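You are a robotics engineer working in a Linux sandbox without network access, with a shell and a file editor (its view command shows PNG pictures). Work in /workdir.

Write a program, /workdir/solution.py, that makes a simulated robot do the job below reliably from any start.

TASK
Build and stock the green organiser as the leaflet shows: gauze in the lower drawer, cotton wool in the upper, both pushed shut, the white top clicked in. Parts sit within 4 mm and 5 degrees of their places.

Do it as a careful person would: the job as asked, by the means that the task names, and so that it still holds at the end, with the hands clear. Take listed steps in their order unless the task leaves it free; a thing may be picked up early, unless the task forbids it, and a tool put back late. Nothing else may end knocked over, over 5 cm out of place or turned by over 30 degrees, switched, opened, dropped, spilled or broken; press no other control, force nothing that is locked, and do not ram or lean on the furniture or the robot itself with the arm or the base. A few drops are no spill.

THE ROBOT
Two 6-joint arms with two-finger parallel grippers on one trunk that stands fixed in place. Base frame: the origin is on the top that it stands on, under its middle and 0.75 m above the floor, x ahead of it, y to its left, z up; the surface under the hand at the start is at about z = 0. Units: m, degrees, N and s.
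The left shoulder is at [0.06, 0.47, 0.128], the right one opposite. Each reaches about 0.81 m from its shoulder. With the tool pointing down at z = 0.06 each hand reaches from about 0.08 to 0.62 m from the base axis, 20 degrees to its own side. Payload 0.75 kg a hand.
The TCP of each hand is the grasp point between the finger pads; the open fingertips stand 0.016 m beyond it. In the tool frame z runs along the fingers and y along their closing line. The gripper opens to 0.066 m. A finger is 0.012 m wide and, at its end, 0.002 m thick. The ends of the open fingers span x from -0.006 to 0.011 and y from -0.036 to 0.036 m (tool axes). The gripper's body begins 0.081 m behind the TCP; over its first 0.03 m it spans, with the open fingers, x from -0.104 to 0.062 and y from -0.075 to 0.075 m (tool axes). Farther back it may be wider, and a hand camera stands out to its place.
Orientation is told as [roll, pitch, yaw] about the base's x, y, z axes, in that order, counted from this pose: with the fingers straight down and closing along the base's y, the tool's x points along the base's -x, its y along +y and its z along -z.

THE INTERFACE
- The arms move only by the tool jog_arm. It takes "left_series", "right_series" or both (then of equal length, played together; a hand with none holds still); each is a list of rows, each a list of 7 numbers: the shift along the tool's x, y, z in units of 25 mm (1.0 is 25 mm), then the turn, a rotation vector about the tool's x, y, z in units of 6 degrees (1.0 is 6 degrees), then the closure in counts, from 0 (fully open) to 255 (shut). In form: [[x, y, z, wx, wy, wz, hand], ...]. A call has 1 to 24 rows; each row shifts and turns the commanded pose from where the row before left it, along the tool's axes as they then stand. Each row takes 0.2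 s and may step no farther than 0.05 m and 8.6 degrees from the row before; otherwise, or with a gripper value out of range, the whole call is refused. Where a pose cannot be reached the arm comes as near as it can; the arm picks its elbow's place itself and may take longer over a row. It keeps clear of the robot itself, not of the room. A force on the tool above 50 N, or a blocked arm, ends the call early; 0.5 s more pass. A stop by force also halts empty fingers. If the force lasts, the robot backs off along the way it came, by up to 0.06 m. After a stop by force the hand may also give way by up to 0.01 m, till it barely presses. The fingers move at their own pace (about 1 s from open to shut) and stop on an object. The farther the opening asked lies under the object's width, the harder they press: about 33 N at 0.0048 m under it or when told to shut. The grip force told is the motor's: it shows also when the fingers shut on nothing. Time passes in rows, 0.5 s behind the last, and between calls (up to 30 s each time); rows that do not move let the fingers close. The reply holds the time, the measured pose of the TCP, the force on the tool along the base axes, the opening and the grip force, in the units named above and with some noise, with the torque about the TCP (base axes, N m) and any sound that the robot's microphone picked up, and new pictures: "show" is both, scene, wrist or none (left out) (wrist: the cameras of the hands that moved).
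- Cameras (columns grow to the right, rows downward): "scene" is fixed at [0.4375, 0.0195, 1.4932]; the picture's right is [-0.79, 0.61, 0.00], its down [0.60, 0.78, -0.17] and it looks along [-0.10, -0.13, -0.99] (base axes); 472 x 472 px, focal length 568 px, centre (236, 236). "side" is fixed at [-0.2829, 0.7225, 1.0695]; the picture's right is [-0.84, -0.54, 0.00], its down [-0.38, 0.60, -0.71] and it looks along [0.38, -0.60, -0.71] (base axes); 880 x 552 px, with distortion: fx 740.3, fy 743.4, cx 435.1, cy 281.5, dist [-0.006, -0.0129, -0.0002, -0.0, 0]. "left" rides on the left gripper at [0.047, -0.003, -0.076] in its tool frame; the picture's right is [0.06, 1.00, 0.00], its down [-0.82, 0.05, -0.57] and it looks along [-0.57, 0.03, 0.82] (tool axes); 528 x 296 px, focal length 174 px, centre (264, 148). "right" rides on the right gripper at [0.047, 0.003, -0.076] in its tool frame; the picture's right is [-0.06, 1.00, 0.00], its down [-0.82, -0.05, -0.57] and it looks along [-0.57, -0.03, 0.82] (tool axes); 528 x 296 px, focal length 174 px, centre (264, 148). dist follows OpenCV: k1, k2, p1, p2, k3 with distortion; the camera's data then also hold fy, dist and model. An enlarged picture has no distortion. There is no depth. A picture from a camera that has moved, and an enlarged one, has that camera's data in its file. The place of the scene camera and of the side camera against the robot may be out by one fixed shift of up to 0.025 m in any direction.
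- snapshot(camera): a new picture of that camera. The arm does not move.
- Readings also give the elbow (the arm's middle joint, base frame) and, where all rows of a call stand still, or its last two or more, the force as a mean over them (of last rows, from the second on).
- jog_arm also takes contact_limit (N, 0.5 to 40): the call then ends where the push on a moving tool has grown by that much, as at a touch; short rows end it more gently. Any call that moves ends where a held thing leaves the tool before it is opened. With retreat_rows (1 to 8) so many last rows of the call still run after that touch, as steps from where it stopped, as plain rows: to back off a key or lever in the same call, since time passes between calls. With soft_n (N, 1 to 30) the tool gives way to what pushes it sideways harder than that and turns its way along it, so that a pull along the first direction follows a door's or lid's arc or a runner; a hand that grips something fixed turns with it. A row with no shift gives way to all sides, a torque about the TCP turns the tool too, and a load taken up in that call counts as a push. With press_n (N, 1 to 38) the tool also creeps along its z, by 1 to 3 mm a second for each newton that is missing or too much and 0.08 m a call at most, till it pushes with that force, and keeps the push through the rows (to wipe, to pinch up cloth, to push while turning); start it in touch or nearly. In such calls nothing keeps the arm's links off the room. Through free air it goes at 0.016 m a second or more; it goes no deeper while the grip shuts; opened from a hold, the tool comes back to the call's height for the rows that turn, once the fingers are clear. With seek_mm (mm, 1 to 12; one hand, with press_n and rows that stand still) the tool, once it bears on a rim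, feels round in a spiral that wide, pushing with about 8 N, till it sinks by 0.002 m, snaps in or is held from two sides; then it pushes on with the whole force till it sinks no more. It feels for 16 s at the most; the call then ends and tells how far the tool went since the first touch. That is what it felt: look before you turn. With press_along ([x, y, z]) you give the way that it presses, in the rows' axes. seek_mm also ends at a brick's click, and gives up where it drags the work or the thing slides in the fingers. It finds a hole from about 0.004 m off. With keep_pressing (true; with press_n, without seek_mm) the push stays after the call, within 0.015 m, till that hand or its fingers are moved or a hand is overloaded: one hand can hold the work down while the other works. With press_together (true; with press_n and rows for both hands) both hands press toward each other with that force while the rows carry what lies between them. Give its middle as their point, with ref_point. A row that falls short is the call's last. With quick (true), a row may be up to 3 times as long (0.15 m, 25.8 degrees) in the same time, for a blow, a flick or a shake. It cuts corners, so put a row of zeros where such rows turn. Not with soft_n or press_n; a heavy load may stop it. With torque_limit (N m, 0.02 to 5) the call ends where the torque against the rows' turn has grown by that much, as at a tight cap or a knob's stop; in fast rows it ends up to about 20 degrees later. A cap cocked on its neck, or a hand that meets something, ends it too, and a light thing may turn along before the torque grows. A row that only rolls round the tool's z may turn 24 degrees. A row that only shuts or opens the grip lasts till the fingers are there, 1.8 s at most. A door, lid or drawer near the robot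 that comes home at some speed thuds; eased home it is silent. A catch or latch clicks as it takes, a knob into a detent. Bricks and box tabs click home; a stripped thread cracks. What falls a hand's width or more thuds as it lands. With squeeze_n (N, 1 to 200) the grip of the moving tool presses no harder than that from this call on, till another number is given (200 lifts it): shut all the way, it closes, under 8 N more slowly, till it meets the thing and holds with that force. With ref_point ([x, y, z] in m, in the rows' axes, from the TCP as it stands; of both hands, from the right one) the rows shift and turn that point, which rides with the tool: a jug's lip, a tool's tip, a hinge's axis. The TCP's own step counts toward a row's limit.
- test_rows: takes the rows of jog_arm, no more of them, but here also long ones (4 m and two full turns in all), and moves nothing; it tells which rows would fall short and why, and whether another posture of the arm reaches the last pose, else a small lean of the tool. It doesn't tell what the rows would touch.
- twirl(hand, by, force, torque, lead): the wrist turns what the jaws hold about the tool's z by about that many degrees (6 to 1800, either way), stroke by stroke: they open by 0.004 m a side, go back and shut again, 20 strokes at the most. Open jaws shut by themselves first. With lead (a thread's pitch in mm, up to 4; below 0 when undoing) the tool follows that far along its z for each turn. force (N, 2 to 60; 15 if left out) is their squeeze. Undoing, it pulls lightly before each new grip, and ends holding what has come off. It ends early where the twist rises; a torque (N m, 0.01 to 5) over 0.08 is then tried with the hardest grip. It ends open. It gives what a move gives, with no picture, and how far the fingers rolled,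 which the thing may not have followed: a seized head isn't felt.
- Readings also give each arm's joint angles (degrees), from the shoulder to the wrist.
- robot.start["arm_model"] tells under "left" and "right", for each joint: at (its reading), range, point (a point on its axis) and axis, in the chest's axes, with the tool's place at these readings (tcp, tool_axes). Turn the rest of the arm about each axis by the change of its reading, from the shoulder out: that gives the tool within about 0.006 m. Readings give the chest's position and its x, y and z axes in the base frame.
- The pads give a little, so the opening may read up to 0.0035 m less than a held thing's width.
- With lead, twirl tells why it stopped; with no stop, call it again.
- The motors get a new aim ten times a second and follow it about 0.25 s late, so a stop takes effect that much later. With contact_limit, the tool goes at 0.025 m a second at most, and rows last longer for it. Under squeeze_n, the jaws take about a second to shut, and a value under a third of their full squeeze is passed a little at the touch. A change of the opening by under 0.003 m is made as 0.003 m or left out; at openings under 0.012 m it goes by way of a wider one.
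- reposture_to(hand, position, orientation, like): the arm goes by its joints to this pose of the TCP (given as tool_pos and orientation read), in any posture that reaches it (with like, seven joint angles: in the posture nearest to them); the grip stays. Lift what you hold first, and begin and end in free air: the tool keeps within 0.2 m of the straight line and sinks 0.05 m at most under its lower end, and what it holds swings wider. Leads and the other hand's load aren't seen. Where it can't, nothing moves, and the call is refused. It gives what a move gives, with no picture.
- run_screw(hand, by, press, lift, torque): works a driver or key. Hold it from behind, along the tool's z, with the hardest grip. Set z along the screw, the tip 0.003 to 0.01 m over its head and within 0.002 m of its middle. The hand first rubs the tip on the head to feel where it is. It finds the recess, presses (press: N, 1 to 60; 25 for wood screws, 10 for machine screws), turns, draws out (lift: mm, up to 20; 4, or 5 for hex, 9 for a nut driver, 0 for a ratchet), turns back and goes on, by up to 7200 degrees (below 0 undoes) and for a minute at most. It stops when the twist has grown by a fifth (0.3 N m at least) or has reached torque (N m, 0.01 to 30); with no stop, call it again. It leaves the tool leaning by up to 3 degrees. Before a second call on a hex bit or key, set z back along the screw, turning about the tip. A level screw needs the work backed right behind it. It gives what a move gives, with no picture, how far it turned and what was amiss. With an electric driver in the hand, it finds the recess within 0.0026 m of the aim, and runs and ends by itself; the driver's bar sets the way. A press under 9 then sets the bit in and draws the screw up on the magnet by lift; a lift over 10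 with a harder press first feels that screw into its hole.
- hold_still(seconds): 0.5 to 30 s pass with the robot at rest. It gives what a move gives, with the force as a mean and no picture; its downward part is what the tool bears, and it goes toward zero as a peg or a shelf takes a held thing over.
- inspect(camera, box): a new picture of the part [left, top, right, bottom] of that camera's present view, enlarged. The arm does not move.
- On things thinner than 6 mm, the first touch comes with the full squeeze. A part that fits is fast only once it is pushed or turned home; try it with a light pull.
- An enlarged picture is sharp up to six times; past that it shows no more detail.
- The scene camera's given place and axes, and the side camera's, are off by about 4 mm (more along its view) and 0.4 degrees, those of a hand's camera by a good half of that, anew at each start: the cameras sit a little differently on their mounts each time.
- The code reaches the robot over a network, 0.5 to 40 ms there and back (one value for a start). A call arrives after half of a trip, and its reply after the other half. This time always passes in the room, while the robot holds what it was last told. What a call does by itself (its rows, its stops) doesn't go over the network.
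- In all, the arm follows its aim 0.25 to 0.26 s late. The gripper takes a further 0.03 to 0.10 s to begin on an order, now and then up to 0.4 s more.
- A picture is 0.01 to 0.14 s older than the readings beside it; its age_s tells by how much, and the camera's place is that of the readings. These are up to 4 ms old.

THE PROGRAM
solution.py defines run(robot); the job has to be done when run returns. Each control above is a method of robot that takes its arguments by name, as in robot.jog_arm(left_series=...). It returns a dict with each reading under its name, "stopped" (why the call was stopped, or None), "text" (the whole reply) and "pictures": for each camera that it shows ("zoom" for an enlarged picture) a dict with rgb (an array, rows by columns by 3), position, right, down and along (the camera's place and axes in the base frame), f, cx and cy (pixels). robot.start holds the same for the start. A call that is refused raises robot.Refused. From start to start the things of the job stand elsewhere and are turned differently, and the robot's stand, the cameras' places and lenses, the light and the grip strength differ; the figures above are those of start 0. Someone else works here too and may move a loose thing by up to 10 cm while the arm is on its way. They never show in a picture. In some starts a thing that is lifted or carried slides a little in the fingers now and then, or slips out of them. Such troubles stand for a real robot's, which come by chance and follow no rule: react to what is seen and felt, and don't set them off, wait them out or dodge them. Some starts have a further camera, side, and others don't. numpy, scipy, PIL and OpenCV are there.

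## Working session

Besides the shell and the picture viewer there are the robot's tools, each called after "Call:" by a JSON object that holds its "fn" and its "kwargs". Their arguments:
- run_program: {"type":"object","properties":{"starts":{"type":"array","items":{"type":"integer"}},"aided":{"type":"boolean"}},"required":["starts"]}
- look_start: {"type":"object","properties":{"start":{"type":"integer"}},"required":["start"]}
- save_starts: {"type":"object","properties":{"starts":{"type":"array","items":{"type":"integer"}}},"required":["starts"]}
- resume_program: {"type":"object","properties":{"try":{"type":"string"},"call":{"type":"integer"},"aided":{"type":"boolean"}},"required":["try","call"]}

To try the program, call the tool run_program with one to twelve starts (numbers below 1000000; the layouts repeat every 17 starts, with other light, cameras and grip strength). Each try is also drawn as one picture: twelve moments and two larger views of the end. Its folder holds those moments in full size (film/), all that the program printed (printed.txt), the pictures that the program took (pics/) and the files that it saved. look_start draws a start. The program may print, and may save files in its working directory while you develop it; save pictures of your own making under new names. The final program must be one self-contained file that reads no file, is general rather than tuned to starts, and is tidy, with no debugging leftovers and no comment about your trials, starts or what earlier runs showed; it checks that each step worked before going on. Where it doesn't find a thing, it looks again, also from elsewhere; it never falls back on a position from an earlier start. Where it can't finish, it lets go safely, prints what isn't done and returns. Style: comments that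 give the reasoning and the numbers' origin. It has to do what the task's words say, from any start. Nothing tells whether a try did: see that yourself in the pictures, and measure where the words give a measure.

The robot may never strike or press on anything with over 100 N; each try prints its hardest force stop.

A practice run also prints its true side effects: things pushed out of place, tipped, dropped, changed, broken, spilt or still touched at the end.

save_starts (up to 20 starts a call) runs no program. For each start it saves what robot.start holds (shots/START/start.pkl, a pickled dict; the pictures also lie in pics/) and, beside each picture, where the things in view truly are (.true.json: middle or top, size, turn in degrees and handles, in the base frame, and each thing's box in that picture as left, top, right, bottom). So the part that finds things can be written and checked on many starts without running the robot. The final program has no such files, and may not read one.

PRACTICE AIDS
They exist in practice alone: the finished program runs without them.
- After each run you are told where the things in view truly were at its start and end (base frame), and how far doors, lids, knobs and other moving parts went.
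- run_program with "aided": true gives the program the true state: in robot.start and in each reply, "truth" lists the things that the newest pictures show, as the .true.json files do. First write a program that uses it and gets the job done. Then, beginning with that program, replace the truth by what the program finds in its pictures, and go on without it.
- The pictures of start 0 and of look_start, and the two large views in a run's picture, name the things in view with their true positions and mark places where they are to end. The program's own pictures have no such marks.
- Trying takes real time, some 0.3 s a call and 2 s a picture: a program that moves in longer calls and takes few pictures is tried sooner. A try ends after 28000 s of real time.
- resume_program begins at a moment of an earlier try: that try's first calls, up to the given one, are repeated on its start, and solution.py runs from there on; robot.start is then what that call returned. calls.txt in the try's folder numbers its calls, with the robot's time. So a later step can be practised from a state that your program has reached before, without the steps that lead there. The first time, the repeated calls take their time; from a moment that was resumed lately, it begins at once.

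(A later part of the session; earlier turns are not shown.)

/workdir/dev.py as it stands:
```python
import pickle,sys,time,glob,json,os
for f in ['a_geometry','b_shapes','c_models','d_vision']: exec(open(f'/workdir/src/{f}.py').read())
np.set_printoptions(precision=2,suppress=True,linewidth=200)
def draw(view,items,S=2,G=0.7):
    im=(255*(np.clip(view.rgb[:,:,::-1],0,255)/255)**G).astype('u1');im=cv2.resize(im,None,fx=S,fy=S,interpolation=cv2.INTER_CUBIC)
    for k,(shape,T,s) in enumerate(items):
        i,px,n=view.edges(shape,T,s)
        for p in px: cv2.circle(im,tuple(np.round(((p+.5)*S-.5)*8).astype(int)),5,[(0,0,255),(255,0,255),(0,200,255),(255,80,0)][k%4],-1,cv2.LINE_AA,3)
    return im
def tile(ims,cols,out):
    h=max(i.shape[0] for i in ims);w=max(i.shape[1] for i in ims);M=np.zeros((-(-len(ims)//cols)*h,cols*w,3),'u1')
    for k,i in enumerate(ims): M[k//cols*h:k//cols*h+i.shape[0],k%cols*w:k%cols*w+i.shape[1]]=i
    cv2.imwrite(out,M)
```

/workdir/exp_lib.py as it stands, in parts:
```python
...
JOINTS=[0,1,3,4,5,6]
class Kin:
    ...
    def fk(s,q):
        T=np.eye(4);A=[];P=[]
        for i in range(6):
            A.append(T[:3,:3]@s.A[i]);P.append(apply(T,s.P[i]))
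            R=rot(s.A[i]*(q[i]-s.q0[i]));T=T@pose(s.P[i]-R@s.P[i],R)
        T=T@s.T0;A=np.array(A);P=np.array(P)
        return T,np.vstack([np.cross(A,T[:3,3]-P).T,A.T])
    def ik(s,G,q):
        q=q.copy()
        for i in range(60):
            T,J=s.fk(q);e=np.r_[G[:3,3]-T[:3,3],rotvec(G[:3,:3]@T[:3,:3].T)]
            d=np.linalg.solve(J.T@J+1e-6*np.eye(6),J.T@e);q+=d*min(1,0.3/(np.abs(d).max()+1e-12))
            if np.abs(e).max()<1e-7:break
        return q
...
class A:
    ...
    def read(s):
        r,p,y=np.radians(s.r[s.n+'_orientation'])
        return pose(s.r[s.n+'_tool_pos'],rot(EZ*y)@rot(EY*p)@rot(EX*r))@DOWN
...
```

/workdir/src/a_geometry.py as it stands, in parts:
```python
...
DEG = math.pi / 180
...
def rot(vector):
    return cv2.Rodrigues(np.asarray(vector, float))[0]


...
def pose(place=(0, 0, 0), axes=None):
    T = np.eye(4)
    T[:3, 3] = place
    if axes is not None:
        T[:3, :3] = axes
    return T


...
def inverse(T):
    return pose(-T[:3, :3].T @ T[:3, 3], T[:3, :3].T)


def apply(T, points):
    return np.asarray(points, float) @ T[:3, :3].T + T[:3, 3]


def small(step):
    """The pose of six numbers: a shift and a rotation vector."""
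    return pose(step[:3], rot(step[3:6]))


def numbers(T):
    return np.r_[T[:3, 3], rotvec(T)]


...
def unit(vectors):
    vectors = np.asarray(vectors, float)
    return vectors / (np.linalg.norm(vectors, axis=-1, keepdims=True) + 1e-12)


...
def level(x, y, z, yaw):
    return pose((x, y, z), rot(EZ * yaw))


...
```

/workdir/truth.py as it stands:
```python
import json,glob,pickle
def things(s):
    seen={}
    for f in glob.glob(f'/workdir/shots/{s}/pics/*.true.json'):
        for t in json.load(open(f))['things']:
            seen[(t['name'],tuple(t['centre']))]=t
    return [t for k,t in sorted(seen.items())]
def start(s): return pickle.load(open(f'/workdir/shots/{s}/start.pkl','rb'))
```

View /workdir/v/leafs.png

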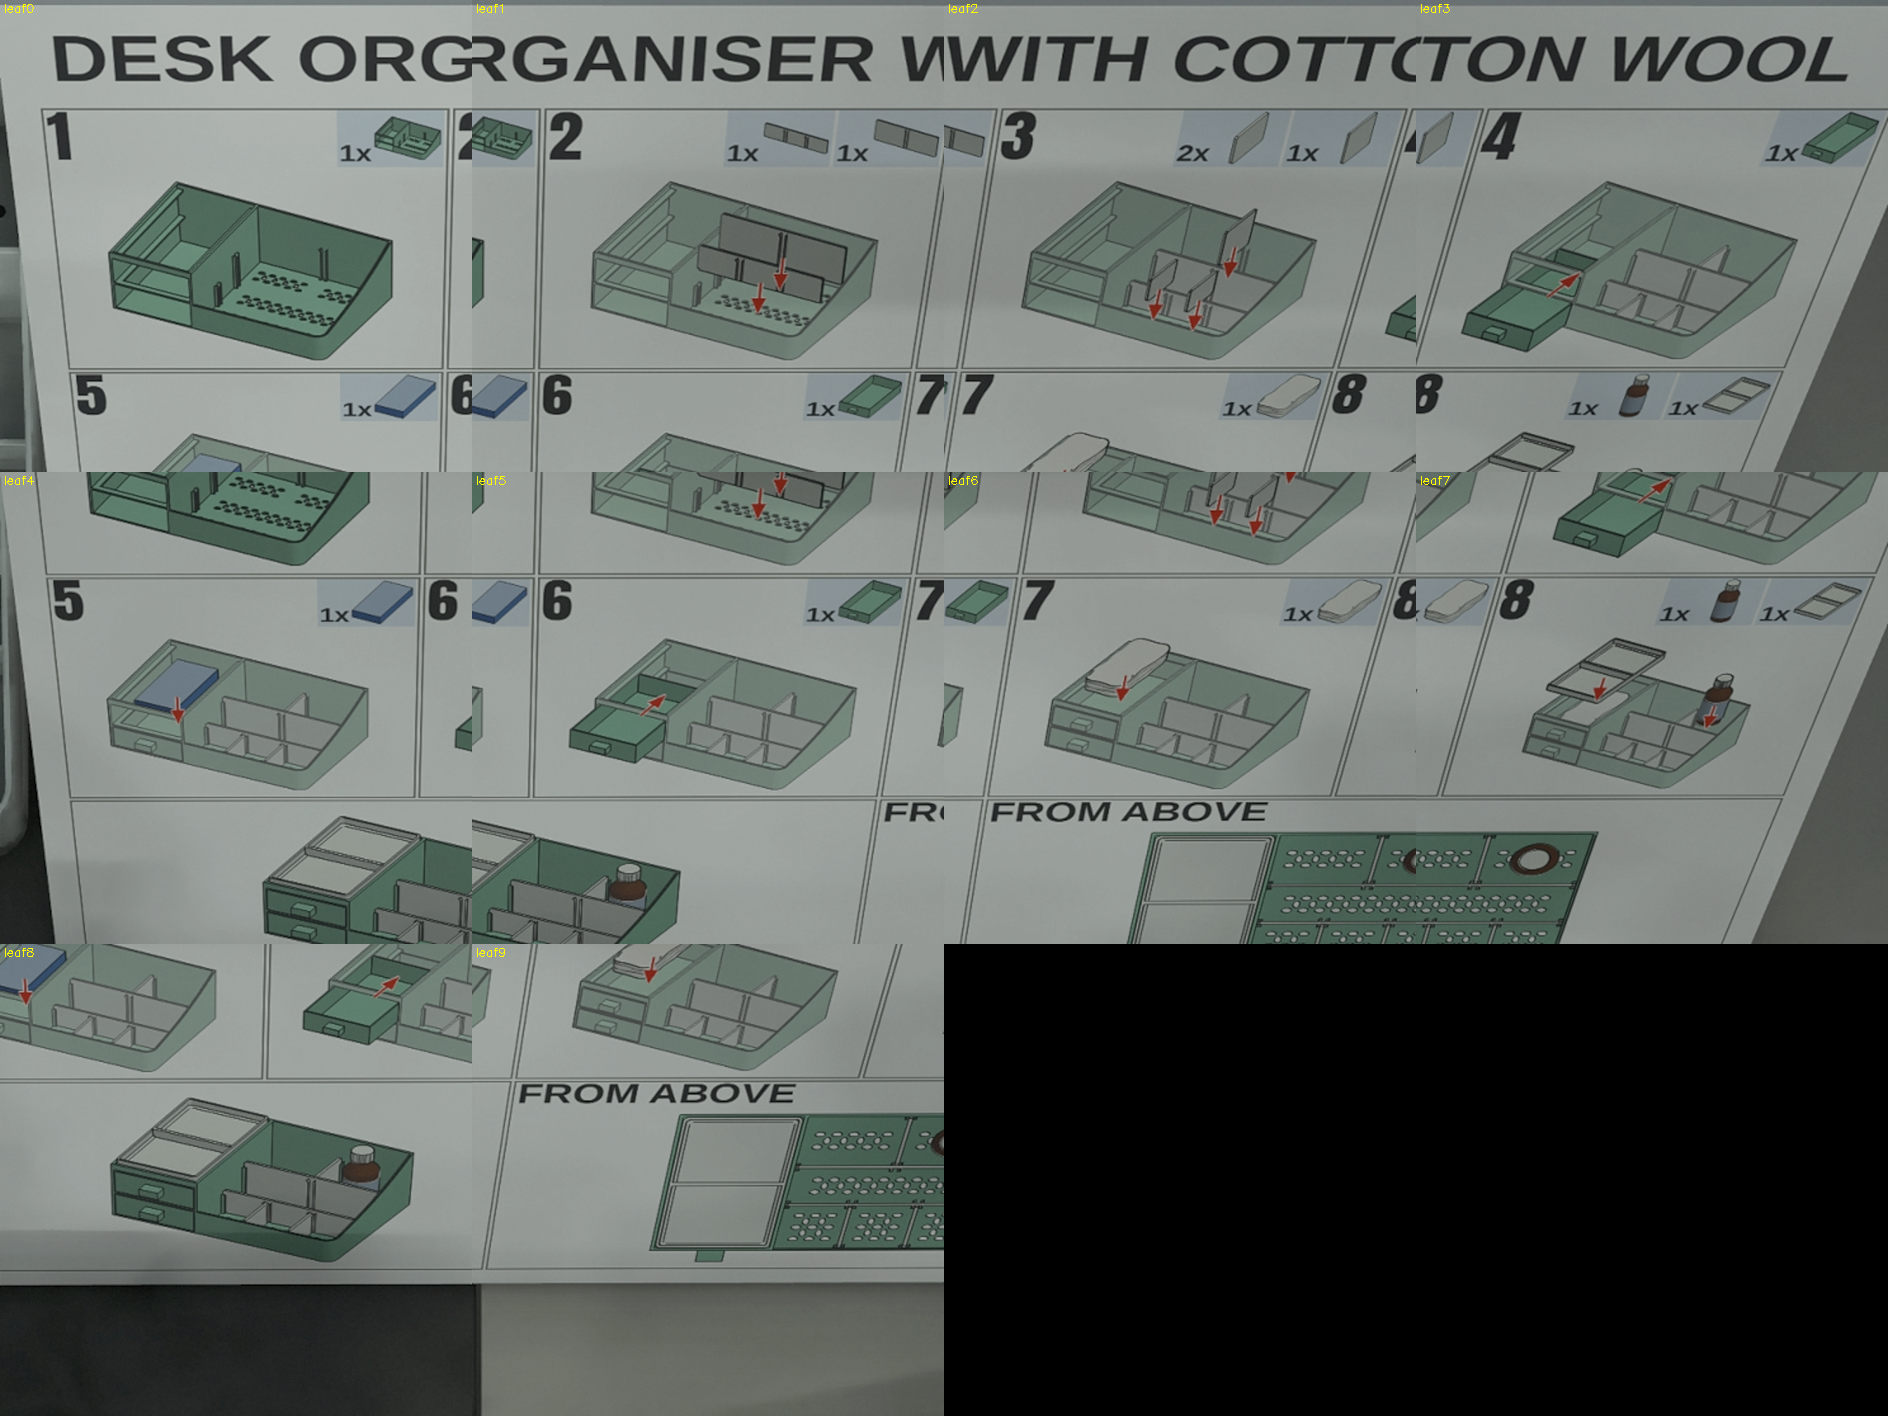

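```bash
cd /workdir && cat > an3.py <<'EOF'
from dev import *
import truth
exec(open('exp_lib.py').read().split('LOG=[]')[0])
W=level(.387,-.067,-.0015,-89*DEG)
def frames(k,q):
    T=np.eye(4);A=[];P=[];Ts=[]
    for i in range(6):
        A.append(T[:3,:3]@k.A[i]);P.append(apply(T,k.P[i]))
        R=rot(k.A[i]*(q[i]-k.q0[i]));T=T@pose(k.P[i]-R@k.P[i],R);Ts.append(T)
    return T@k.T0,np.array(A),np.array(P)
def grav(k,q):
    T,A,P=frames(k,q)
    # masses: upper arm, forearm, hand
    sh=np.array([.06,-.47,.128]);wr=apply(T,[0,0,-.2]);el=P[2]
    pts=[((sh+el)/2*0.4+el*.6,0.8,1),((el+wr)/2,0.75,2),(apply(T,[0,0,-.11]),0.9,5)]
    tq=np.zeros(6)
    for p,m,last in pts:
        for j in range(last+1): tq[j]+=np.cross(p-P[j],[0,0,-9.81*m])@A[j]
    return tq
for run,s in(('runs/009_start1',1),('runs/009_start18',18)):
    st=truth.start(s);k=Kin(st['arm_model']['right']);F=pickle.load(open(run+'/fits.pkl','rb'))
    if s==1: print(k.P,k.A)
    for f in F:
        f['qq']=k.ik(f['tool'],np.radians(f['q'])[JOINTS]);f['g']=grav(k,f['qq']);f['mount']=inverse(f['tool'])@f['cam']
    for i,f in enumerate(F): f['dir']=np.clip((f['qq']-F[i-1]['qq'])/(0.5*DEG),-1,1) if i else np.zeros(6)
    print('mount spread',np.std([numbers(inverse(F[0]['mount'])@f['mount']) for f in F],0)*[1e3,1e3,1e3,57,57,57])
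    def res(x,FF,use):
        out=[]
        for f in FF:
            q=f['qq']+x[:6]*use[0]+x[18:24]*f['g']*use[1]+x[24:30]*f['dir']*use[2]+x[30:36]*np.tanh(f['g']/0.05)*use[3]+x[36:42]*f['qq']*use[4]
            C=k.fk(q)[0]@F[0]['mount']@small(x[6:12])
            E=inverse(C@f['seen'])@W@small(x[12:18])
            # error expressed at the TCP
            Tt=inverse(f['seen'])@inverse(F[0]['mount']);e=numbers(inverse(Tt)@E@Tt)
            out.append(e*[1e3,1e3,1e3,57.3*2,57.3*2,57.3*2])
        return np.array(out)
    for use in((0,0,0,0,0),(1,0,0,0,0),(1,1,0,0,0),(1,1,1,0,0),(1,1,0,1,0),(1,1,1,1,0),(1,1,1,1,1)):
        r=least_squares(lambda x:np.r_[res(x,F[:27],use).ravel(),x[:6]/(3*DEG)*.3,x[6:9]/.004*.3,x[9:12]/.01*.3,x[12:15]/.001*.3,x[15:17]/.0003*.3,x[17]/.005*.3,x[18:]/.05*.3],np.zeros(42));x=r.x
        print(use,'rms',res(x,F[:27],use).std(0),'fine',res(x,F[27:],use).std(0));print('  off',x[:6]/DEG,'mount',x[6:9]*1e3,x[9:12]/DEG,'shell',x[12:15]*1e3,x[15:18]/DEG,'\n  sag',x[18:24]/DEG,'dir',x[24:30]/DEG,'play',x[30:36]/DEG,'gain',x[36:]*100)
        if use==(1,1,0,1,0): R=res(x,F,use)
    if s==1:
        for f,e in zip(F,R): print(f['name'],e,f['qq']/DEG,f['g'])
EOF
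python3 an3.py
```

```text
[[ 0.06 -0.47  0.08]
 [ 0.06 -0.47  0.13]
 [ 0.06 -0.47  0.43]
 [ 0.21 -0.36  0.51]
 [ 0.29 -0.3   0.55]
 [ 0.29 -0.3   0.44]] [[ 0.    0.    1.  ]
 [-0.59  0.81  0.  ]
 [-0.59  0.81  0.  ]
 [ 0.75  0.55  0.38]
 [-0.59  0.81  0.  ]
 [-0.02 -0.01 -1.  ]]
mount spread [0.15 0.17 0.17 0.03 0.04 0.03]
(0, 0, 0, 0, 0) rms [1.55 1.39 2.2  1.65 3.76 2.05] fine [0.16 0.19 0.13 0.12 0.13 0.09]
  off [0. 0. 0. 0. 0. 0.] mount [ 1.14 -2.83 -1.76] [-0.2  -1.11 -1.76] shell [-0.42 -3.62  2.06] [-0.21  0.34  0.56] 
  sag [0. 0. 0. 0. 0. 0.] dir [0. 0. 0. 0. 0. 0.] play [0. 0. 0. 0. 0. 0.] gain [0. 0. 0. 0. 0. 0.]
(1, 0, 0, 0, 0) rms [0.73 0.57 1.58 0.46 0.87 0.28] fine [0.16 0.16 0.13 0.1  0.13 0.09]
  off [ 1.04  0.76 -0.92 -3.3   0.99  1.37] mount [-0.2  -1.41 -4.48] [-0.07 -0.08  0.01] shell [ 1.52 -1.28  3.82] [-0.04  0.02 -0.01] 
  sag [0. 0. 0. 0. 0. 0.] dir [0. 0. 0. 0. 0. 0.] play [0. 0. 0. 0. 0. 0.] gain [0. 0. 0. 0. 0. 0.]
(1, 1, 0, 0, 0) rms [0.71 0.56 1.4  0.44 0.74 0.28] fine [0.16 0.17 0.14 0.1  0.12 0.09]
  off [ 1.03  0.68  4.52 -3.32  1.11  1.34] mount [-0.18 -0.3  -6.22] [-0.05 -0.05  0.03] shell [ 2.37 -1.97  7.28] [-0.04  0.02  0.  ] 
  sag [-0.   -0.02 -1.43 -0.82  0.48  0.03] dir [0. 0. 0. 0. 0. 0.] play [0. 0. 0. 0. 0. 0.] gain [0. 0. 0. 0. 0. 0.]
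(1, 1, 1, 0, 0) rms [0.7  0.54 1.36 0.46 0.75 0.3 ] fine [0.23 0.26 0.46 0.14 0.16 0.11]
  off [ 1.04  0.64  4.88 -3.32  1.17  1.35] mount [-0.12 -0.69 -5.53] [-0.04 -0.06  0.02] shell [ 2.43 -2.03  7.1 ] [-0.04  0.02 -0.  ] 
  sag [-0.   -0.02 -1.54 -0.59  0.89  0.03] dir [ 0.03  0.1   0.15  0.04  0.18 -0.05] play [0. 0. 0. 0. 0. 0.] gain [0. 0. 0. 0. 0. 0.]
(1, 1, 0, 1, 0) rms [0.7  0.54 1.4  0.45 0.74 0.28] fine [0.16 0.17 0.14 0.09 0.12 0.09]
  off [ 1.03  0.34  2.38 -3.32  1.1   1.34] mount [-0.17 -0.32 -6.2 ] [-0.06 -0.05  0.03] shell [ 2.43 -2.02  7.25] [-0.04  0.02  0.  ] 
  sag [ 0.   -0.02 -1.44 -0.71  0.77  0.03] dir [-0. -0. -0. -0.  0.  0.] play [ 0.    0.31  2.17 -0.01 -0.06  0.63] gain [0. 0. 0. 0. 0. 0.]
(1, 1, 1, 1, 0) rms [0.7  0.53 1.36 0.46 0.75 0.3 ] fine [0.23 0.26 0.44 0.14 0.16 0.11]
  off [ 1.04  0.33  2.58 -3.32  1.16  1.35] mount [-0.12 -0.69 -5.53] [-0.04 -0.06  0.02] shell [ 2.47 -2.06  7.1 ] [-0.04  0.02 -0.  ] 
  sag [-0.   -0.02 -1.55 -0.43  1.05  0.03] dir [ 0.03  0.1   0.14  0.04  0.17 -0.05] play [-0.    0.3   2.36 -0.02 -0.03  0.62] gain [0. 0. 0. 0. 0. 0.]
(1, 1, 1, 1, 1) rms [0.68 0.47 0.79 0.49 0.47 0.32] fine [0.18 0.18 0.18 0.12 0.13 0.13]
  off [ 1.84  3.95 -1.9  -3.4  -1.84  1.49] mount [-0.48 -0.16 -6.11] [-0.03 -0.04  0.05] shell [-0.39  0.33  1.27] [-0.02  0.01 -0.01] 
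  sag [ 0.   -1.17  0.49  2.79  0.48 -0.01] dir [ 0.03  0.05  0.02  0.03 -0.03 -0.07] play [ 0.    3.6  -1.73  0.02  0.1  -0.11] gain [-1.49 11.66  0.92  4.22  2.84  0.15]
c00 [ 1.22  0.64  5.64  0.81  2.82 -0.44] [ 59.59  49.93  18.32 -12.72 123.38   6.12] [ 0.    9.34  3.32  0.14 -0.15  0.  ]
c01 [-2.13 -1.44 -1.75 -0.92  0.78 -0.  ] [55.38 33.4  52.07 -2.9  99.45 23.34] [ 0.    8.5   3.67  0.04 -0.07  0.  ]
c02 [-0.07  0.53  0.3   0.19  0.33 -0.14] [ 58.01  12.74  82.62  -9.2   79.6  -27.46] [0.   6.6  3.81 0.12 0.07 0.  ]
c03 [-0.3   0.06 -0.29 -0.49 -0.23 -0.16] [ 59.85   0.97 108.57 -15.46  50.14  32.06] [ 0.    5.27  3.82  0.15  0.26 -0.  ]
c04 [ 0.39  0.49  0.93 -0.22 -0.08 -0.42] [ 48.59   1.31  94.98  -3.8   65.02 -37.42] [0.   5.47 3.98 0.05 0.25 0.  ]
c05 [-0.2  -0.92 -0.33 -0.78  0.34 -0.25] [ 52.76  18.28  78.7  -10.55  76.99 -27.51] [0.   7.19 3.81 0.14 0.08 0.  ]
c06 [ 1.41 -0.23  1.55  0.2  -0.95 -0.32] [ 46.44  -7.44 112.49   2.7   49.89  -3.66] [ 0.    4.41  3.96 -0.03  0.34 -0.  ]
c07 [-0.23  0.63  1.18  0.96 -0.43  0.2 ] [ 56.53 -11.47 123.3  -10.94  41.39 -52.64] [0.   3.81 3.84 0.09 0.35 0.  ]
c08 [-0.26  0.36 -0.77  0.44  0.24  0.17] [ 43.22  29.95  59.86   3.72  94.02 -25.42] [ 0.    8.22  3.7  -0.05 -0.05 -0.  ]
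c09 [-0.4  -0.16 -0.83 -0.02  0.35  0.18] [ 41.42  21.23  77.46   7.63  79.88 -17.5 ] [ 0.    7.42  3.73 -0.1   0.02 -0.  ]
c10 [-0.72  0.16 -0.42  0.33  0.02  0.05] [ 60.86  28.61  56.42 -11.29 100.06 -16.92] [ 0.    8.07  3.67  0.15 -0.07  0.  ]
c11 [ 1.05  0.3  -0.62 -0.36 -0.68  0.15] [ 37.69  31.1   53.16  14.35 100.88  66.39] [ 0.    8.29  3.66 -0.19 -0.07  0.  ]
c12 [-0.01 -0.14  0.96  0.19 -0.42  0.46] [40.72 21.88 77.52 10.45 82.2  55.17] [ 0.    7.44  3.68 -0.14 -0.02  0.  ]
c13 [ 0.4   0.34 -1.47  0.03 -1.09  0.38] [43.62 17.86 89.61  8.41 72.38 46.71] [ 0.    6.92  3.58 -0.11  0.   -0.  ]
c14 [-0.56  0.48 -1.57  0.14  0.06  0.42] [43.75 16.17 90.14 11.33 71.53 46.1 ] [ 0.    6.8   3.64 -0.14  0.03 -0.  ]
c15 [-0.22  0.47 -1.58  0.2   0.03  0.67] [43.58 16.24 84.65 15.55 81.86 65.13] [ 0.    6.82  3.65 -0.21 -0.04  0.  ]
c16 [-0.09 -0.2  -0.15  0.13 -0.03 -0.08] [ 38.76   4.83 102.45  13.43  54.3  -41.67] [ 0.    5.74  3.84 -0.14  0.24 -0.  ]
c17 [ 0.18 -1.1  -0.6  -0.97 -0.66  0.05] [ 57.93  36.81  47.78 -12.3  102.44  84.68] [ 0.    8.75  3.64  0.16 -0.09 -0.  ]
c18 [ 0.14 -0.36 -0.5  -0.2  -0.51 -0.17] [ 59.51   2.   106.47 -14.89  52.99 -10.21] [0.   5.39 3.82 0.15 0.24 0.  ]
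c19 [ 0.9  -0.41  0.51 -0.   -1.12 -0.23] [ 44.84  -4.56 113.86   4.41  45.35   9.1 ] [ 0.    4.68  3.88 -0.04  0.34 -0.  ]
c20 [0.05 0.32 0.35 0.34 0.2  0.06] [ 34.8    9.34  90.11  16.7   70.06 -42.19] [ 0.    6.26  3.85 -0.21  0.13 -0.  ]
c21 [ 0.05  0.22  0.75  0.33  0.01 -0.19] [ 62.73  19.46  69.73 -14.21  88.09  45.28] [ 0.    7.3   3.79  0.19  0.04 -0.  ]
c22 [ 0.02 -0.14 -0.25 -0.15  0.43 -0.29] [ 63.54  -4.88 111.54 -23.9   55.32  72.62] [ 0.    4.62  3.86  0.25  0.21 -0.  ]
c23 [ 0.86 -0.83  0.72 -0.4  -0.42 -0.31] [54.74  5.8  92.31 -7.44 68.41 74.97] [ 0.    5.91  3.9   0.09  0.18 -0.  ]
c24 [-0.91  0.27 -0.9   0.15  0.26  0.23] [ 42.99  26.85  63.23   9.08  93.07 -15.78] [ 0.    7.95  3.71 -0.12 -0.04 -0.  ]
c25 [-0.23  0.54 -0.28 -0.11  0.3  -0.13] [ 66.14   5.07 104.07 -25.96  56.42  57.89] [ 0.    5.69  3.76  0.27  0.16 -0.  ]
f00 [-0.32  0.14 -0.62  0.2   0.44  0.12] [ 47.6   23.53  71.86  -0.11  84.58 -42.24] [0.   7.65 3.74 0.   0.   0.  ]
f01 [-0.28  0.03 -0.84  0.17  0.42  0.18] [ 47.35  23.7   71.74  -0.03  84.74 -42.59] [ 0.    7.67  3.73  0.   -0.    0.  ]
f02 [-0.58  0.34 -0.81  0.22  0.61  0.14] [ 47.01  23.65  72.52  -0.01  84.44 -42.83] [ 0.    7.65  3.72  0.   -0.01 -0.  ]
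f03 [-0.46  0.06 -0.99  0.25  0.54  0.11] [ 47.15  23.71  72.47  -0.01  84.57 -42.8 ] [ 0.    7.65  3.72  0.   -0.01 -0.  ]
f04 [-0.55 -0.   -0.83  0.02  0.43  0.02] [ 47.36  23.64  71.69  -0.03  84.85 -42.58] [ 0.    7.66  3.73  0.   -0.    0.  ]
f05 [-0.24 -0.05 -0.85  0.08  0.36  0.2 ] [ 47.7   24.06  71.14  -0.03  84.99 -42.34] [ 0.    7.7   3.73  0.   -0.    0.  ]
f06 [-0.53  0.33 -0.76  0.32  0.41  0.2 ] [ 47.82  24.5   70.33  -0.03  85.35 -42.23] [ 0.    7.75  3.74  0.   -0.    0.  ]
f07 [-0.49  0.37 -0.78  0.29  0.35  0.2 ] [ 47.81  24.52  70.31  -0.03  85.35 -42.24] [ 0.    7.75  3.74  0.   -0.    0.  ]
f08 [-0.12  0.35 -1.02  0.32  0.23  0.04] [ 47.64  24.54  70.81  -0.01  85.25 -42.31] [ 0.    7.74  3.73  0.   -0.01 -0.  ]
f09 [-0.64 -0.21 -0.9   0.14  0.67 -0.06] [ 47.66  24.48  71.61   0.01  84.93 -42.29] [ 0.    7.73  3.72  0.   -0.01 -0.  ]
f10 [-0.54 -0.14 -0.83 -0.02  0.52  0.04] [ 47.91  24.28  72.14  -0.05  84.83 -42.13] [ 0.    7.7   3.71  0.   -0.02 -0.  ]
f11 [-0.54 -0.19 -0.86 -0.05  0.52  0.05] [ 47.91  24.28  72.15  -0.05  84.81 -42.13] [ 0.    7.7   3.71  0.   -0.02 -0.  ]
f12 [-0.28 -0.29 -0.92  0.03  0.49 -0.07] [ 47.68  24.3   71.71   0.01  84.89 -42.27] [ 0.    7.71  3.72  0.   -0.01 -0.  ]
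f13 [-0.47  0.23 -0.65  0.14  0.53  0.08] [ 47.37  24.23  71.    -0.02  85.09 -42.58] [ 0.    7.72  3.73  0.   -0.   -0.  ]
f14 [-0.49  0.3  -0.82  0.17  0.45 -0.02] [ 47.05  24.54  70.28  -0.03  85.37 -42.79] [ 0.    7.75  3.74  0.   -0.    0.  ]
f15 [-0.53  0.4  -0.81  0.27  0.49  0.16] [ 47.06  24.55  70.24  -0.03  85.39 -42.89] [ 0.    7.75  3.74  0.   -0.    0.  ]
f16 [-0.3   0.08 -0.68  0.3   0.34  0.02] [ 47.35  24.57  70.65  -0.01  85.38 -42.6 ] [ 0.    7.75  3.73  0.   -0.01 -0.  ]
f17 [-0.46  0.11 -0.97  0.24  0.48  0.14] [ 47.39  24.48  71.23  -0.02  84.75 -42.66] [ 0.    7.74  3.73  0.   -0.01 -0.  ]
f18 [-0.43  0.04 -0.8   0.18  0.5   0.14] [ 47.39  24.56  71.54  -0.02  84.36 -42.66] [ 0.    7.74  3.72  0.   -0.01 -0.  ]
f19 [-0.41  0.02 -0.77  0.16  0.49  0.12] [ 47.39  24.56  71.54  -0.02  84.36 -42.66] [ 0.    7.74  3.72  0.   -0.01 -0.  ]
f20 [-0.27  0.06 -0.91  0.15  0.42  0.02] [ 47.39  24.58  71.46   0.01  84.99 -42.56] [ 0.    7.74  3.72  0.   -0.01 -0.  ]
f21 [-0.53  0.02 -1.12  0.25  0.53  0.05] [ 47.41  24.49  71.45   0.01  85.23 -42.54] [ 0.    7.73  3.72  0.   -0.02 -0.  ]
f22 [-0.57 -0.03 -0.82  0.04  0.36  0.03] [ 47.46  24.47  70.93  -0.05  85.84 -42.48] [ 0.    7.73  3.72  0.   -0.02 -0.  ]
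f23 [-0.51  0.02 -0.81  0.14  0.25  0.01] [ 47.46  24.5   70.88  -0.05  85.86 -42.48] [ 0.    7.73  3.72  0.   -0.02 -0.  ]
f24 [-0.43  0.18 -0.66  0.23  0.43 -0.01] [ 47.49  24.5   70.85  -0.08  85.32 -42.45] [ 0.    7.74  3.73  0.   -0.01  0.  ]
f25 [-0.27 -0.1  -0.6   0.12  0.34 -0.03] [ 47.46  24.49  70.94   0.01  85.18 -40.99] [ 0.    7.74  3.73  0.   -0.01 -0.  ]
f26 [-0.45 -0.13 -0.65  0.15  0.53  0.17] [ 47.45  24.48  70.94   0.02  85.18 -39.5 ] [ 0.    7.74  3.73 -0.   -0.01 -0.  ]
f27 [-0.27  0.03 -0.62  0.22  0.35 -0.06] [ 47.46  24.49  70.94   0.01  85.18 -40.69] [ 0.    7.74  3.73  0.   -0.01 -0.  ]
f28 [-0.49  0.08 -0.58  0.23  0.54  0.03] [ 47.46  24.49  70.94  -0.01  85.18 -42.19] [ 0.    7.74  3.73  0.   -0.01 -0.  ]
f29 [-0.01  0.14 -0.63  0.24  0.15  0.19] [ 47.47  24.49  70.94  -0.02  85.18 -43.68] [ 0.    7.74  3.73  0.   -0.01 -0.  ]
f30 [-0.2   0.18 -0.53  0.22  0.28  0.21] [ 47.48  24.49  70.94  -0.04  85.18 -45.37] [ 0.    7.74  3.73  0.   -0.01 -0.  ]
f31 [-0.04  0.01 -0.59  0.14  0.17  0.17] [ 47.47  24.49  70.94  -0.03  85.18 -43.98] [ 0.    7.74  3.73  0.   -0.01 -0.  ]
f32 [-0.48  0.11 -0.6   0.24  0.55  0.13] [ 47.46  24.49  70.94  -0.01  85.18 -42.48] [ 0.    7.74  3.73  0.   -0.01 -0.  ]
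mount spread [0.18 0.22 0.19 0.06 0.09 0.06]
(0, 0, 0, 0, 0) rms [1.36 1.23 1.96 1.65 3.96 2.12] fine [0.1  0.11 0.08 0.11 0.1  0.09]
  off [0. 0. 0. 0. 0. 0.] mount [-1.33 -0.96 -0.42] [-0.68 -1.21 -1.58] shell [-0.18 -3.52  1.23] [-0.2   0.38  0.54] 
  sag [0. 0. 0. 0. 0. 0.] dir [0. 0. 0. 0. 0. 0.] play [0. 0. 0. 0. 0. 0.] gain [0. 0. 0. 0. 0. 0.]
(1, 0, 0, 0, 0) rms [0.44 0.42 1.33 0.28 0.77 0.22] fine [0.11 0.1  0.1  0.09 0.07 0.07]
  off [ 1.1   0.77 -0.76 -3.36  0.9   1.61] mount [-2.86  0.37 -3.14] [-0.54 -0.07  0.08] shell [ 1.88 -1.66  1.98] [-0.05  0.04 -0.06] 
  sag [0. 0. 0. 0. 0. 0.] dir [0. 0. 0. 0. 0. 0.] play [0. 0. 0. 0. 0. 0.] gain [0. 0. 0. 0. 0. 0.]
(1, 1, 0, 0, 0) rms [0.41 0.38 1.18 0.26 0.68 0.23] fine [0.11 0.1  0.09 0.1  0.07 0.07]
  off [ 1.09  0.6   3.78 -3.37  1.03  1.57] mount [-2.87  1.03 -4.24] [-0.53 -0.04  0.1 ] shell [ 2.72 -2.32  4.77] [-0.05  0.04 -0.03] 
  sag [-0.   -0.01 -1.2  -0.47  0.66  0.01] dir [0. 0. 0. 0. 0. 0.] play [0. 0. 0. 0. 0. 0.] gain [0. 0. 0. 0. 0. 0.]
(1, 1, 1, 0, 0) rms [0.4  0.38 1.15 0.3  0.68 0.24] fine [0.19 0.15 0.32 0.12 0.09 0.07]
  off [ 1.1   0.69  4.23 -3.38  1.05  1.57] mount [-2.85  0.88 -3.98] [-0.52 -0.06  0.09] shell [ 2.62 -2.23  4.65] [-0.05  0.03 -0.02] 
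  sag [-0.   -0.02 -1.33 -0.37  0.92  0.02] dir [-0.    0.08  0.11  0.02  0.14 -0.01] play [0. 0. 0. 0. 0. 0.] gain [0. 0. 0. 0. 0. 0.]
(1, 1, 0, 1, 0) rms [0.41 0.38 1.18 0.26 0.68 0.23] fine [0.11 0.1  0.09 0.09 0.07 0.07]
  off [ 1.09  0.32  2.02 -3.37  1.03  1.57] mount [-2.87  1.03 -4.25] [-0.53 -0.04  0.1 ] shell [ 2.72 -2.32  4.77] [-0.05  0.04 -0.03] 
  sag [-0.   -0.01 -1.22 -0.58  0.58  0.01] dir [ 0.  0.  0. -0. -0.  0.] play [-0.    0.29  1.84  0.02  0.02  0.24] gain [0. 0. 0. 0. 0. 0.]
(1, 1, 1, 1, 0) rms [0.4  0.39 1.15 0.3  0.67 0.23] fine [0.19 0.15 0.33 0.12 0.09 0.07]
  off [ 1.1   0.38  2.28 -3.38  1.05  1.57] mount [-2.86  0.89 -4.  ] [-0.52 -0.06  0.09] shell [ 2.6  -2.21  4.63] [-0.05  0.03 -0.02] 
  sag [-0.   -0.02 -1.37 -0.49  0.76  0.02] dir [-0.    0.08  0.11  0.02  0.14 -0.01] play [-0.    0.34  2.08  0.02  0.04  0.32] gain [0. 0. 0. 0. 0. 0.]
(1, 1, 1, 1, 1) rms [0.41 0.34 0.56 0.36 0.44 0.25] fine [0.12 0.1  0.13 0.1  0.07 0.09]
  off [ 2.09  3.68 -1.21 -3.47 -1.25  1.76] mount [-3.12  2.44 -6.05] [-0.49 -0.03  0.12] shell [-0.33  0.16  0.06] [-0.03  0.02 -0.09] 
  sag [-0.   -1.02  0.34  2.98  0.2   0.04] dir [ 0.    0.04  0.04  0.01  0.01 -0.04] play [-0.    3.35 -1.11  0.08  0.07  0.79] gain [-1.9   9.42  0.18  4.75  1.83  0.13]
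```

```bash
cd /workdir && cat > an4.py <<'EOF'
exec(open('an3.py').read().split("for run,s in")[0])
for run,s in(('runs/009_start18',18),('runs/009_start1',1)):
    st=truth.start(s);k=Kin(st['arm_model']['right']);F=pickle.load(open(run+'/fits.pkl','rb'))[:27]
    for f in F:
        f['qq']=k.ik(f['tool'],np.radians(f['q'])[JOINTS]);f['g']=grav(k,f['qq']);f['mount']=inverse(f['tool'])@f['cam']
    qm=np.mean([f['qq'] for f in F],0)
    M=F[0]['mount']@small(np.mean([numbers(inverse(F[0]['mount'])@f['mount']) for f in F],0))
    def res(x):
        out=[]
        for f in F:
            d=f['qq']-qm
            q=f['qq']+x[:6]+x[18:24]*f['g']+x[24:30]*d+x[30:36]*d*d+x[36:42]*d**3
            T,A,P=frames(k,q)
            T=T.copy();T[:3,3]+=x[42]*unit(P[2]-P[1])+x[43]*A[3]+x[44]*A[5]+x[45]*A[1]+x[46]*A[4]
            C=T@M@small(x[6:12])
            E=inverse(C@f['seen'])@W@small(x[12:18])
            Tt=inverse(f['seen'])@inverse(M);e=numbers(inverse(Tt)@E@Tt)
            out.append(e*[1e3,1e3,1e3,57.3*2,57.3*2,57.3*2])
        return np.array(out)
    base=np.r_[[3*DEG]*6,[.004]*3,[.01]*3,[.0005]*3,.0001,.0001,.005,np.full(29,1e-7)]
    for name,sl in (('off',[]),('shell',[(12,15,.01)]),('sag',[(18,24,.01)]),('lin',[(24,30,.1)]),('lin+quad',[(24,36,.1)]),('lin+quad+cub',[(24,42,.1)]),('sag+lin',[(18,24,.01),(24,30,.1)]),('len',[(42,47,.01)]),('len+sag',[(42,47,.01),(18,24,.01)]),('len+shell',[(42,47,.01),(12,15,.01)]),('all',[(18,24,.01),(24,36,.1),(42,47,.01)])):
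        sd=base.copy()
        for a,b,v in sl: sd[a:b]=v
        fr=sd>1e-6
        def full(y): x=np.zeros(47);x[fr]=y*sd[fr];return x
        r=least_squares(lambda y:np.r_[res(full(y)).ravel(),y*.3],np.zeros(fr.sum()),loss='soft_l1');x=full(r.x)
        print(name,'rms',res(x).std(0));print('  off',x[:6]/DEG,'mount',x[6:9]*1e3,x[9:12]/DEG,'shell',x[12:15]*1e3,x[15:18]/DEG,'\n  sag',x[18:24]/DEG,'lin',x[24:30]*100,'quad',x[30:36]*100,'cub',x[36:42]*100,'len',x[42:]*1e3)
        if name=='all' and s==18:
            for f,e in zip(F,res(x)): print(f['name'],e,round(f['match'],2),numbers(inverse(M)@f['mount'])*[1e3,1e3,1e3,57,57,57])
EOF
python3 an4.py
```

```text
off rms [0.38 0.33 1.46 0.28 0.78 0.18]
  off [ 1.15  0.57 -0.39 -3.47  0.7   1.75] mount [-2.86  0.15 -2.65] [-0.41 -0.08  0.08] shell [ 2.82 -1.94  1.28] [-0.    0.   -0.14] 
  sag [0. 0. 0. 0. 0. 0.] lin [0. 0. 0. 0. 0. 0.] quad [0. 0. 0. 0. 0. 0.] cub [0. 0. 0. 0. 0. 0.] len [0. 0. 0. 0. 0.]
shell rms [0.34 0.33 1.49 0.26 0.77 0.21]
  off [ 1.25  0.46 -0.46 -3.49  0.87  1.71] mount [-2.96  0.54 -3.18] [-0.41 -0.06  0.09] shell [ 2.66 -2.9   3.09] [-0.    0.   -0.02] 
  sag [0. 0. 0. 0. 0. 0.] lin [0. 0. 0. 0. 0. 0.] quad [0. 0. 0. 0. 0. 0.] cub [0. 0. 0. 0. 0. 0.] len [0. 0. 0. 0. 0.]
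sag rms [0.35 0.31 1.44 0.26 0.83 0.18]
  off [ 1.17  0.98  0.01 -3.46  0.66  1.77] mount [-2.84  0.36 -2.88] [-0.42 -0.09  0.07] shell [ 1.95 -1.51  1.02] [-0.    0.   -0.13] 
  sag [ 0.   -0.03 -0.15 -0.42  0.24  0.  ] lin [0. 0. 0. 0. 0. 0.] quad [0. 0. 0. 0. 0. 0.] cub [0. 0. 0. 0. 0. 0.] len [0. 0. 0. 0. 0.]
lin rms [0.31 0.3  1.51 0.27 0.78 0.21]
  off [ 1.16  0.99 -0.73 -3.48  0.61  1.73] mount [-2.86  0.78 -3.53] [-0.42 -0.08  0.08] shell [ 1.32 -1.07  0.88] [-0.    0.   -0.09] 
  sag [0. 0. 0. 0. 0. 0.] lin [-0.59 -0.03  0.43  0.4   0.55  0.08] quad [0. 0. 0. 0. 0. 0.] cub [0. 0. 0. 0. 0. 0.] len [0. 0. 0. 0. 0.]
lin+quad rms [0.36 0.31 0.8  0.35 0.51 0.19]
  off [ 1.16  1.22 -0.82 -3.49  0.37  1.7 ] mount [-2.99  1.55 -4.69] [-0.38 -0.05  0.1 ] shell [ 0.57 -0.49  0.38] [-0.    0.   -0.05] 
  sag [0. 0. 0. 0. 0. 0.] lin [-1.29 -0.46  0.14  0.43  0.85  0.07] quad [ 0.04  0.99  1.03 -1.56 -0.52  0.13] cub [0. 0. 0. 0. 0. 0.] len [0. 0. 0. 0. 0.]
lin+quad+cub rms [0.39 0.26 0.37 0.31 0.32 0.17]
  off [ 1.17  1.21 -0.77 -3.53  0.37  1.73] mount [-2.97  1.54 -4.53] [-0.36 -0.03  0.12] shell [ 0.71 -0.59  0.23] [-0.    0.   -0.03] 
  sag [0. 0. 0. 0. 0. 0.] lin [-1.23 -0.71  0.47  0.09  0.53  0.17] quad [ 0.05 -0.6   1.65 -1.1  -1.57  0.07] cub [-0.38  0.05 -1.62  4.95  0.56 -0.09] len [0. 0. 0. 0. 0.]
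sag+lin rms [0.44 0.28 0.7  0.34 0.56 0.23]
  off [ 1.16  6.71 -2.5  -3.52  0.3   1.77] mount [-3.01  1.8  -4.98] [-0.41 -0.06  0.1 ] shell [ 0.2  -0.21  0.16] [-0.    0.   -0.09] 
  sag [-0.   -0.79  0.45  0.82  0.09  0.  ] lin [-1.43  7.35  0.17  1.6   1.09  0.08] quad [0. 0. 0. 0. 0. 0.] cub [0. 0. 0. 0. 0. 0.] len [0. 0. 0. 0. 0.]
len rms [0.42 0.3  1.37 0.25 0.74 0.18]
  off [ 1.02  0.59 -0.48 -3.6   0.77  1.63] mount [-3.04 -1.07 -0.81] [-0.4   0.    0.13] shell [ 0.87 -0.77  0.8 ] [-0.    0.   -0.12] 
  sag [0. 0. 0. 0. 0. 0.] lin [0. 0. 0. 0. 0. 0.] quad [0. 0. 0. 0. 0. 0.] cub [0. 0. 0. 0. 0. 0.] len [ 1.61  1.29 -0.31 -0.35  2.32]
len+sag rms [0.42 0.28 1.26 0.25 0.78 0.19]
  off [ 1.03  1.22  0.1  -3.59  0.71  1.66] mount [-2.99 -1.04 -0.87] [-0.4  -0.01  0.13] shell [ 0.78 -0.7   1.21] [-0.    0.   -0.13] 
  sag [ 0.   -0.06 -0.2  -0.28 -0.06  0.  ] lin [0. 0. 0. 0. 0. 0.] quad [0. 0. 0. 0. 0. 0.] cub [0. 0. 0. 0. 0. 0.] len [ 2.28  0.02 -0.72 -0.37  2.22]
len+shell rms [0.36 0.33 1.31 0.24 0.74 0.21]
  off [ 1.12  0.52 -0.55 -3.61  0.89  1.62] mount [-3.15 -0.84 -1.19] [-0.39  0.01  0.14] shell [ 3.44 -3.75  3.39] [-0.    0.   -0.02] 
  sag [0. 0. 0. 0. 0. 0.] lin [0. 0. 0. 0. 0. 0.] quad [0. 0. 0. 0. 0. 0.] cub [0. 0. 0. 0. 0. 0.] len [-0.43 -1.18 -3.07 -0.21  1.76]
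all rms [0.39 0.29 0.54 0.37 0.4  0.18]
  off [ 1.03  6.89 -2.22 -3.55  0.21  1.62] mount [-3.15 -0.91 -1.16] [-0.38  0.    0.14] shell [ 0.33 -0.3   0.38] [-0.    0.   -0.07] 
  sag [ 0.   -0.84  0.44  0.51 -0.46  0.  ] lin [-1.06  7.37 -0.28  0.94  0.62  0.08] quad [ 0.72 -0.85  0.38 -2.17  0.98  0.14] cub [0. 0. 0. 0. 0. 0.] len [ 2.29 -0.44 -2.68 -0.21  1.62]
c00 [ 0.65 -0.4   2.23 -0.42  1.34 -0.45] 0.77 [ 0.06 -0.14  0.32  0.12 -0.01 -0.02]
c01 [-0.65 -0.08 -0.56 -0.38 -0.22 -0.19] 0.79 [ 0.33 -0.66  0.54  0.13 -0.02 -0.07]
c02 [ 0.23 -0.02  0.57 -0.18  0.01 -0.16] 0.73 [ 0.23  0.17  0.12 -0.05  0.09  0.05]
c03 [-0.54  0.06 -0.09  0.44  0.17  0.23] 0.73 [-0.11  0.11 -0.11  0.04  0.01  0.02]
c04 [-0.02  0.15  0.12  0.03  0.23 -0.09] 0.79 [-0.06  0.25  0.18  0.02  0.13  0.04]
c05 [-0.35 -0.08  0.34 -0.23  0.66  0.16] 0.78 [-0.05  0.37  0.01  0.05  0.07  0.06]
c06 [ 0.3   0.02  0.17  0.12 -0.64 -0.1 ] 0.79 [ 0.24 -0.35 -0.33  0.04  0.05  0.04]
c07 [ 0.38 -0.35  0.02  1.07 -0.15  0.03] 0.76 [-0.08 -0.18 -0.2  -0.09  0.18  0.05]
c08 [-0.48  0.01 -0.28  0.05  0.11  0.3 ] 0.8 [0.14 0.25 0.2  0.1  0.02 0.17]
c09 [ 0.05 -0.31  0.06 -0.23  0.41  0.12] 0.82 [-0.3   0.4  -0.11  0.04  0.02  0.05]
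c10 [-0.62  0.37 -0.28  0.36 -0.21 -0.14] 0.75 [-0.25  0.24 -0.23  0.07  0.03 -0.04]
c11 [-0.07  0.66 -0.46 -0.54 -0.07 -0.05] 0.78 [ 0.1   0.04 -0.17 -0.09 -0.11 -0.01]
c12 [-0.32  0.17  0.08 -0.28  0.18  0.03] 0.78 [ 0.19 -0.01  0.06 -0.06 -0.11 -0.01]
c13 [-0.25  0.14 -0.15  0.35  0.02  0.25] 0.79 [ 0.23  0.72 -0.21  0.01 -0.09 -0.01]
c14 [ 0.26 -0.27 -0.22  0.33 -0.14  0.18] 0.79 [-0.08  0.06  0.26 -0.04 -0.05 -0.07]
c15 [ 0.23 -0.63 -0.21 -0.09 -0.23 -0.11] 0.81 [ 0.05 -0.07  0.02 -0.12 -0.16 -0.12]
c16 [ 0.26  0.23  0.04  0.04 -0.08  0.04] 0.78 [-0.11 -0.05  0.08  0.02  0.04  0.08]
c17 [ 0.39 -0.06 -0.88 -0.96 -0.19 -0.25] 0.74 [ 0.26  0.06 -0.51 -0.01 -0.08 -0.12]
c18 [ 0.09  0.16 -0.24  0.16 -0.04  0.13] 0.74 [-0.06 -0.18 -0.11 -0.05  0.15  0.06]
c19 [ 0.05 -0.26 -0.01  0.02 -0.82 -0.11] 0.81 [0.22 0.06 0.18 0.07 0.   0.07]
c20 [ 0.17  0.33  0.17 -0.26 -0.11 -0.08] 0.8 [ 0.15 -0.02  0.03  0.05  0.1   0.06]
c21 [ 0.55 -0.03  0.54  0.02 -0.07 -0.18] 0.75 [-0.36 -0.16  0.09 -0.   -0.14 -0.12]
c22 [-0.57  0.36 -0.21  0.16  0.05  0.22] 0.73 [-0.37 -0.35  0.1  -0.08 -0.05 -0.09]
c23 [ 0.58 -0.56  0.52 -0.04 -0.5  -0.16] 0.75 [ 0.25 -0.28 -0.11  0.01 -0.12  0.  ]
c24 [-0.57  0.1  -0.17 -0.03  0.05  0.08] 0.8 [-0.02  0.17  0.    0.02  0.02  0.02]
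c25 [-0.05 -0.1   0.08  0.41  0.12  0.31] 0.75 [-0.5  -0.5   0.22 -0.22 -0.13 -0.1 ]
f00 [ 0.15  0.32 -0.03  0.11  0.43 -0.02] 0.79 [-0.1   0.06 -0.32  0.02  0.14 -0.  ]
off rms [0.67 0.58 1.68 0.43 0.88 0.24]
  off [ 1.11  0.58 -0.52 -3.41  0.74  1.54] mount [-0.12 -1.48 -4.26] [-0.03 -0.14 -0.02] shell [ 2.27 -1.66  2.54] [-0.    0.   -0.11] 
  sag [0. 0. 0. 0. 0. 0.] lin [0. 0. 0. 0. 0. 0.] quad [0. 0. 0. 0. 0. 0.] cub [0. 0. 0. 0. 0. 0.] len [0. 0. 0. 0. 0.]
shell rms [0.62 0.57 1.71 0.43 0.87 0.3 ]
  off [ 1.17  0.41 -0.65 -3.43  1.02  1.48] mount [-0.25 -0.85 -5.11] [-0.02 -0.12 -0.01] shell [ 2.48 -2.48  5.47] [-0.    0.   -0.01] 
  sag [0. 0. 0. 0. 0. 0.] lin [0. 0. 0. 0. 0. 0.] quad [0. 0. 0. 0. 0. 0.] cub [0. 0. 0. 0. 0. 0.] len [0. 0. 0. 0. 0.]
sag rms [0.67 0.55 1.67 0.42 0.92 0.24]
  off [ 1.12  1.12 -0.03 -3.39  0.68  1.58] mount [-0.08 -0.97 -4.89] [-0.03 -0.15 -0.03] shell [ 1.31 -1.1   2.51] [-0.    0.   -0.13] 
  sag [ 0.   -0.04 -0.18 -0.67 -0.01  0.  ] lin [0. 0. 0. 0. 0. 0.] quad [0. 0. 0. 0. 0. 0.] cub [0. 0. 0. 0. 0. 0.] len [0. 0. 0. 0. 0.]
lin rms [0.58 0.57 1.74 0.44 0.8  0.26]
  off [ 1.1   0.96 -0.83 -3.4   0.67  1.49] mount [-0.09 -1.15 -4.72] [-0.03 -0.14 -0.03] shell [ 1.   -0.83  1.86] [-0.    0.   -0.06] 
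  sag [0. 0. 0. 0. 0. 0.] lin [-0.25  0.46  0.9   0.7   1.1   0.08] quad [0. 0. 0. 0. 0. 0.] cub [0. 0. 0. 0. 0. 0.] len [0. 0. 0. 0. 0.]
lin+quad rms [0.63 0.47 1.01 0.54 0.54 0.25]
  off [ 1.07  1.1  -0.85 -3.39  0.43  1.47] mount [-0.26 -0.65 -5.43] [-0.01 -0.13 -0.02] shell [ 0.48 -0.41  1.09] [-0.    0.   -0.03] 
  sag [0. 0. 0. 0. 0. 0.] lin [-0.77  0.07  0.67  0.7   1.39  0.08] quad [ 2.27  1.92  0.81 -1.86  0.03  0.16] cub [0. 0. 0. 0. 0. 0.] len [0. 0. 0. 0. 0.]
lin+quad+cub rms [0.6  0.44 0.71 0.4  0.44 0.24]
  off [ 1.08  1.09 -0.86 -3.43  0.49  1.52] mount [-0.18 -0.66 -5.29] [ 0.02 -0.09  0.01] shell [ 0.58 -0.49  1.12] [-0.    0.   -0.03] 
  sag [0. 0. 0. 0. 0. 0.] lin [-0.86 -0.03  1.16  0.3   1.06  0.38] quad [ 2.39 -0.67  1.87 -1.55 -1.85  0.11] cub [ 3.89 -2.59 -2.58  5.6  -0.34 -0.31] len [0. 0. 0. 0. 0.]
sag+lin rms [0.72 0.47 0.84 0.52 0.55 0.27]
  off [ 1.11  8.26 -3.19 -3.45  0.3   1.56] mount [-0.33 -0.31 -5.88] [-0.03 -0.13 -0.02] shell [-0.   -0.03  0.62] [-0.    0.   -0.08] 
  sag [ 0.   -1.03  0.62  0.63  0.36  0.  ] lin [-1.05 10.2   0.6   1.65  1.89  0.08] quad [0. 0. 0. 0. 0. 0.] cub [0. 0. 0. 0. 0. 0.] len [0. 0. 0. 0. 0.]
len rms [0.7  0.58 1.7  0.43 0.88 0.24]
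  off [ 1.11  0.58 -0.52 -3.47  0.75  1.54] mount [-0.16 -2.86 -2.23] [-0.03 -0.1   0.  ] shell [ 0.74 -0.65  1.8 ] [-0.   -0.   -0.09] 
  sag [0. 0. 0. 0. 0. 0.] lin [0. 0. 0. 0. 0. 0.] quad [0. 0. 0. 0. 0. 0.] cub [0. 0. 0. 0. 0. 0.] len [ 0.84  1.34 -1.2  -0.82  1.29]
len+sag rms [0.69 0.56 1.66 0.42 0.88 0.25]
  off [ 1.14  0.94 -0.15 -3.46  0.72  1.58] mount [-0.15 -2.72 -2.37] [-0.02 -0.11 -0.  ] shell [ 0.69 -0.62  2.32] [-0.    0.   -0.11] 
  sag [-0.   -0.03 -0.14 -0.63 -0.03  0.  ] lin [0. 0. 0. 0. 0. 0.] quad [0. 0. 0. 0. 0. 0.] cub [0. 0. 0. 0. 0. 0.] len [ 0.44  0.83 -2.36 -1.09  1.29]
len+shell rms [0.62 0.59 1.62 0.43 0.87 0.31]
  off [ 1.17  0.44 -0.7  -3.47  1.04  1.49] mount [-0.35 -2.58 -2.65] [-0.01 -0.1   0.01] shell [ 3.89 -3.39  6.13] [-0.    0.   -0.01] 
  sag [0. 0. 0. 0. 0. 0.] lin [0. 0. 0. 0. 0. 0.] quad [0. 0. 0. 0. 0. 0.] cub [0. 0. 0. 0. 0. 0.] len [-0.81 -1.33 -4.21 -0.84  0.7 ]
all rms [0.66 0.41 0.81 0.55 0.5  0.25]
  off [ 1.13  8.15 -3.85 -3.42  0.3   1.51] mount [-0.41 -2.61 -2.57] [-0.01 -0.12 -0.01] shell [ 0.41 -0.34  0.51] [-0.    0.   -0.02] 
  sag [ 0.   -1.03  0.83  0.37 -0.53 -0.  ] lin [-0.86 10.21  0.24  1.21  0.96  0.08] quad [ 2.37 -0.73  0.46 -1.88  1.13  0.16] cub [0. 0. 0. 0. 0. 0.] len [-0.17  0.13 -3.7  -0.87  0.55]
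```

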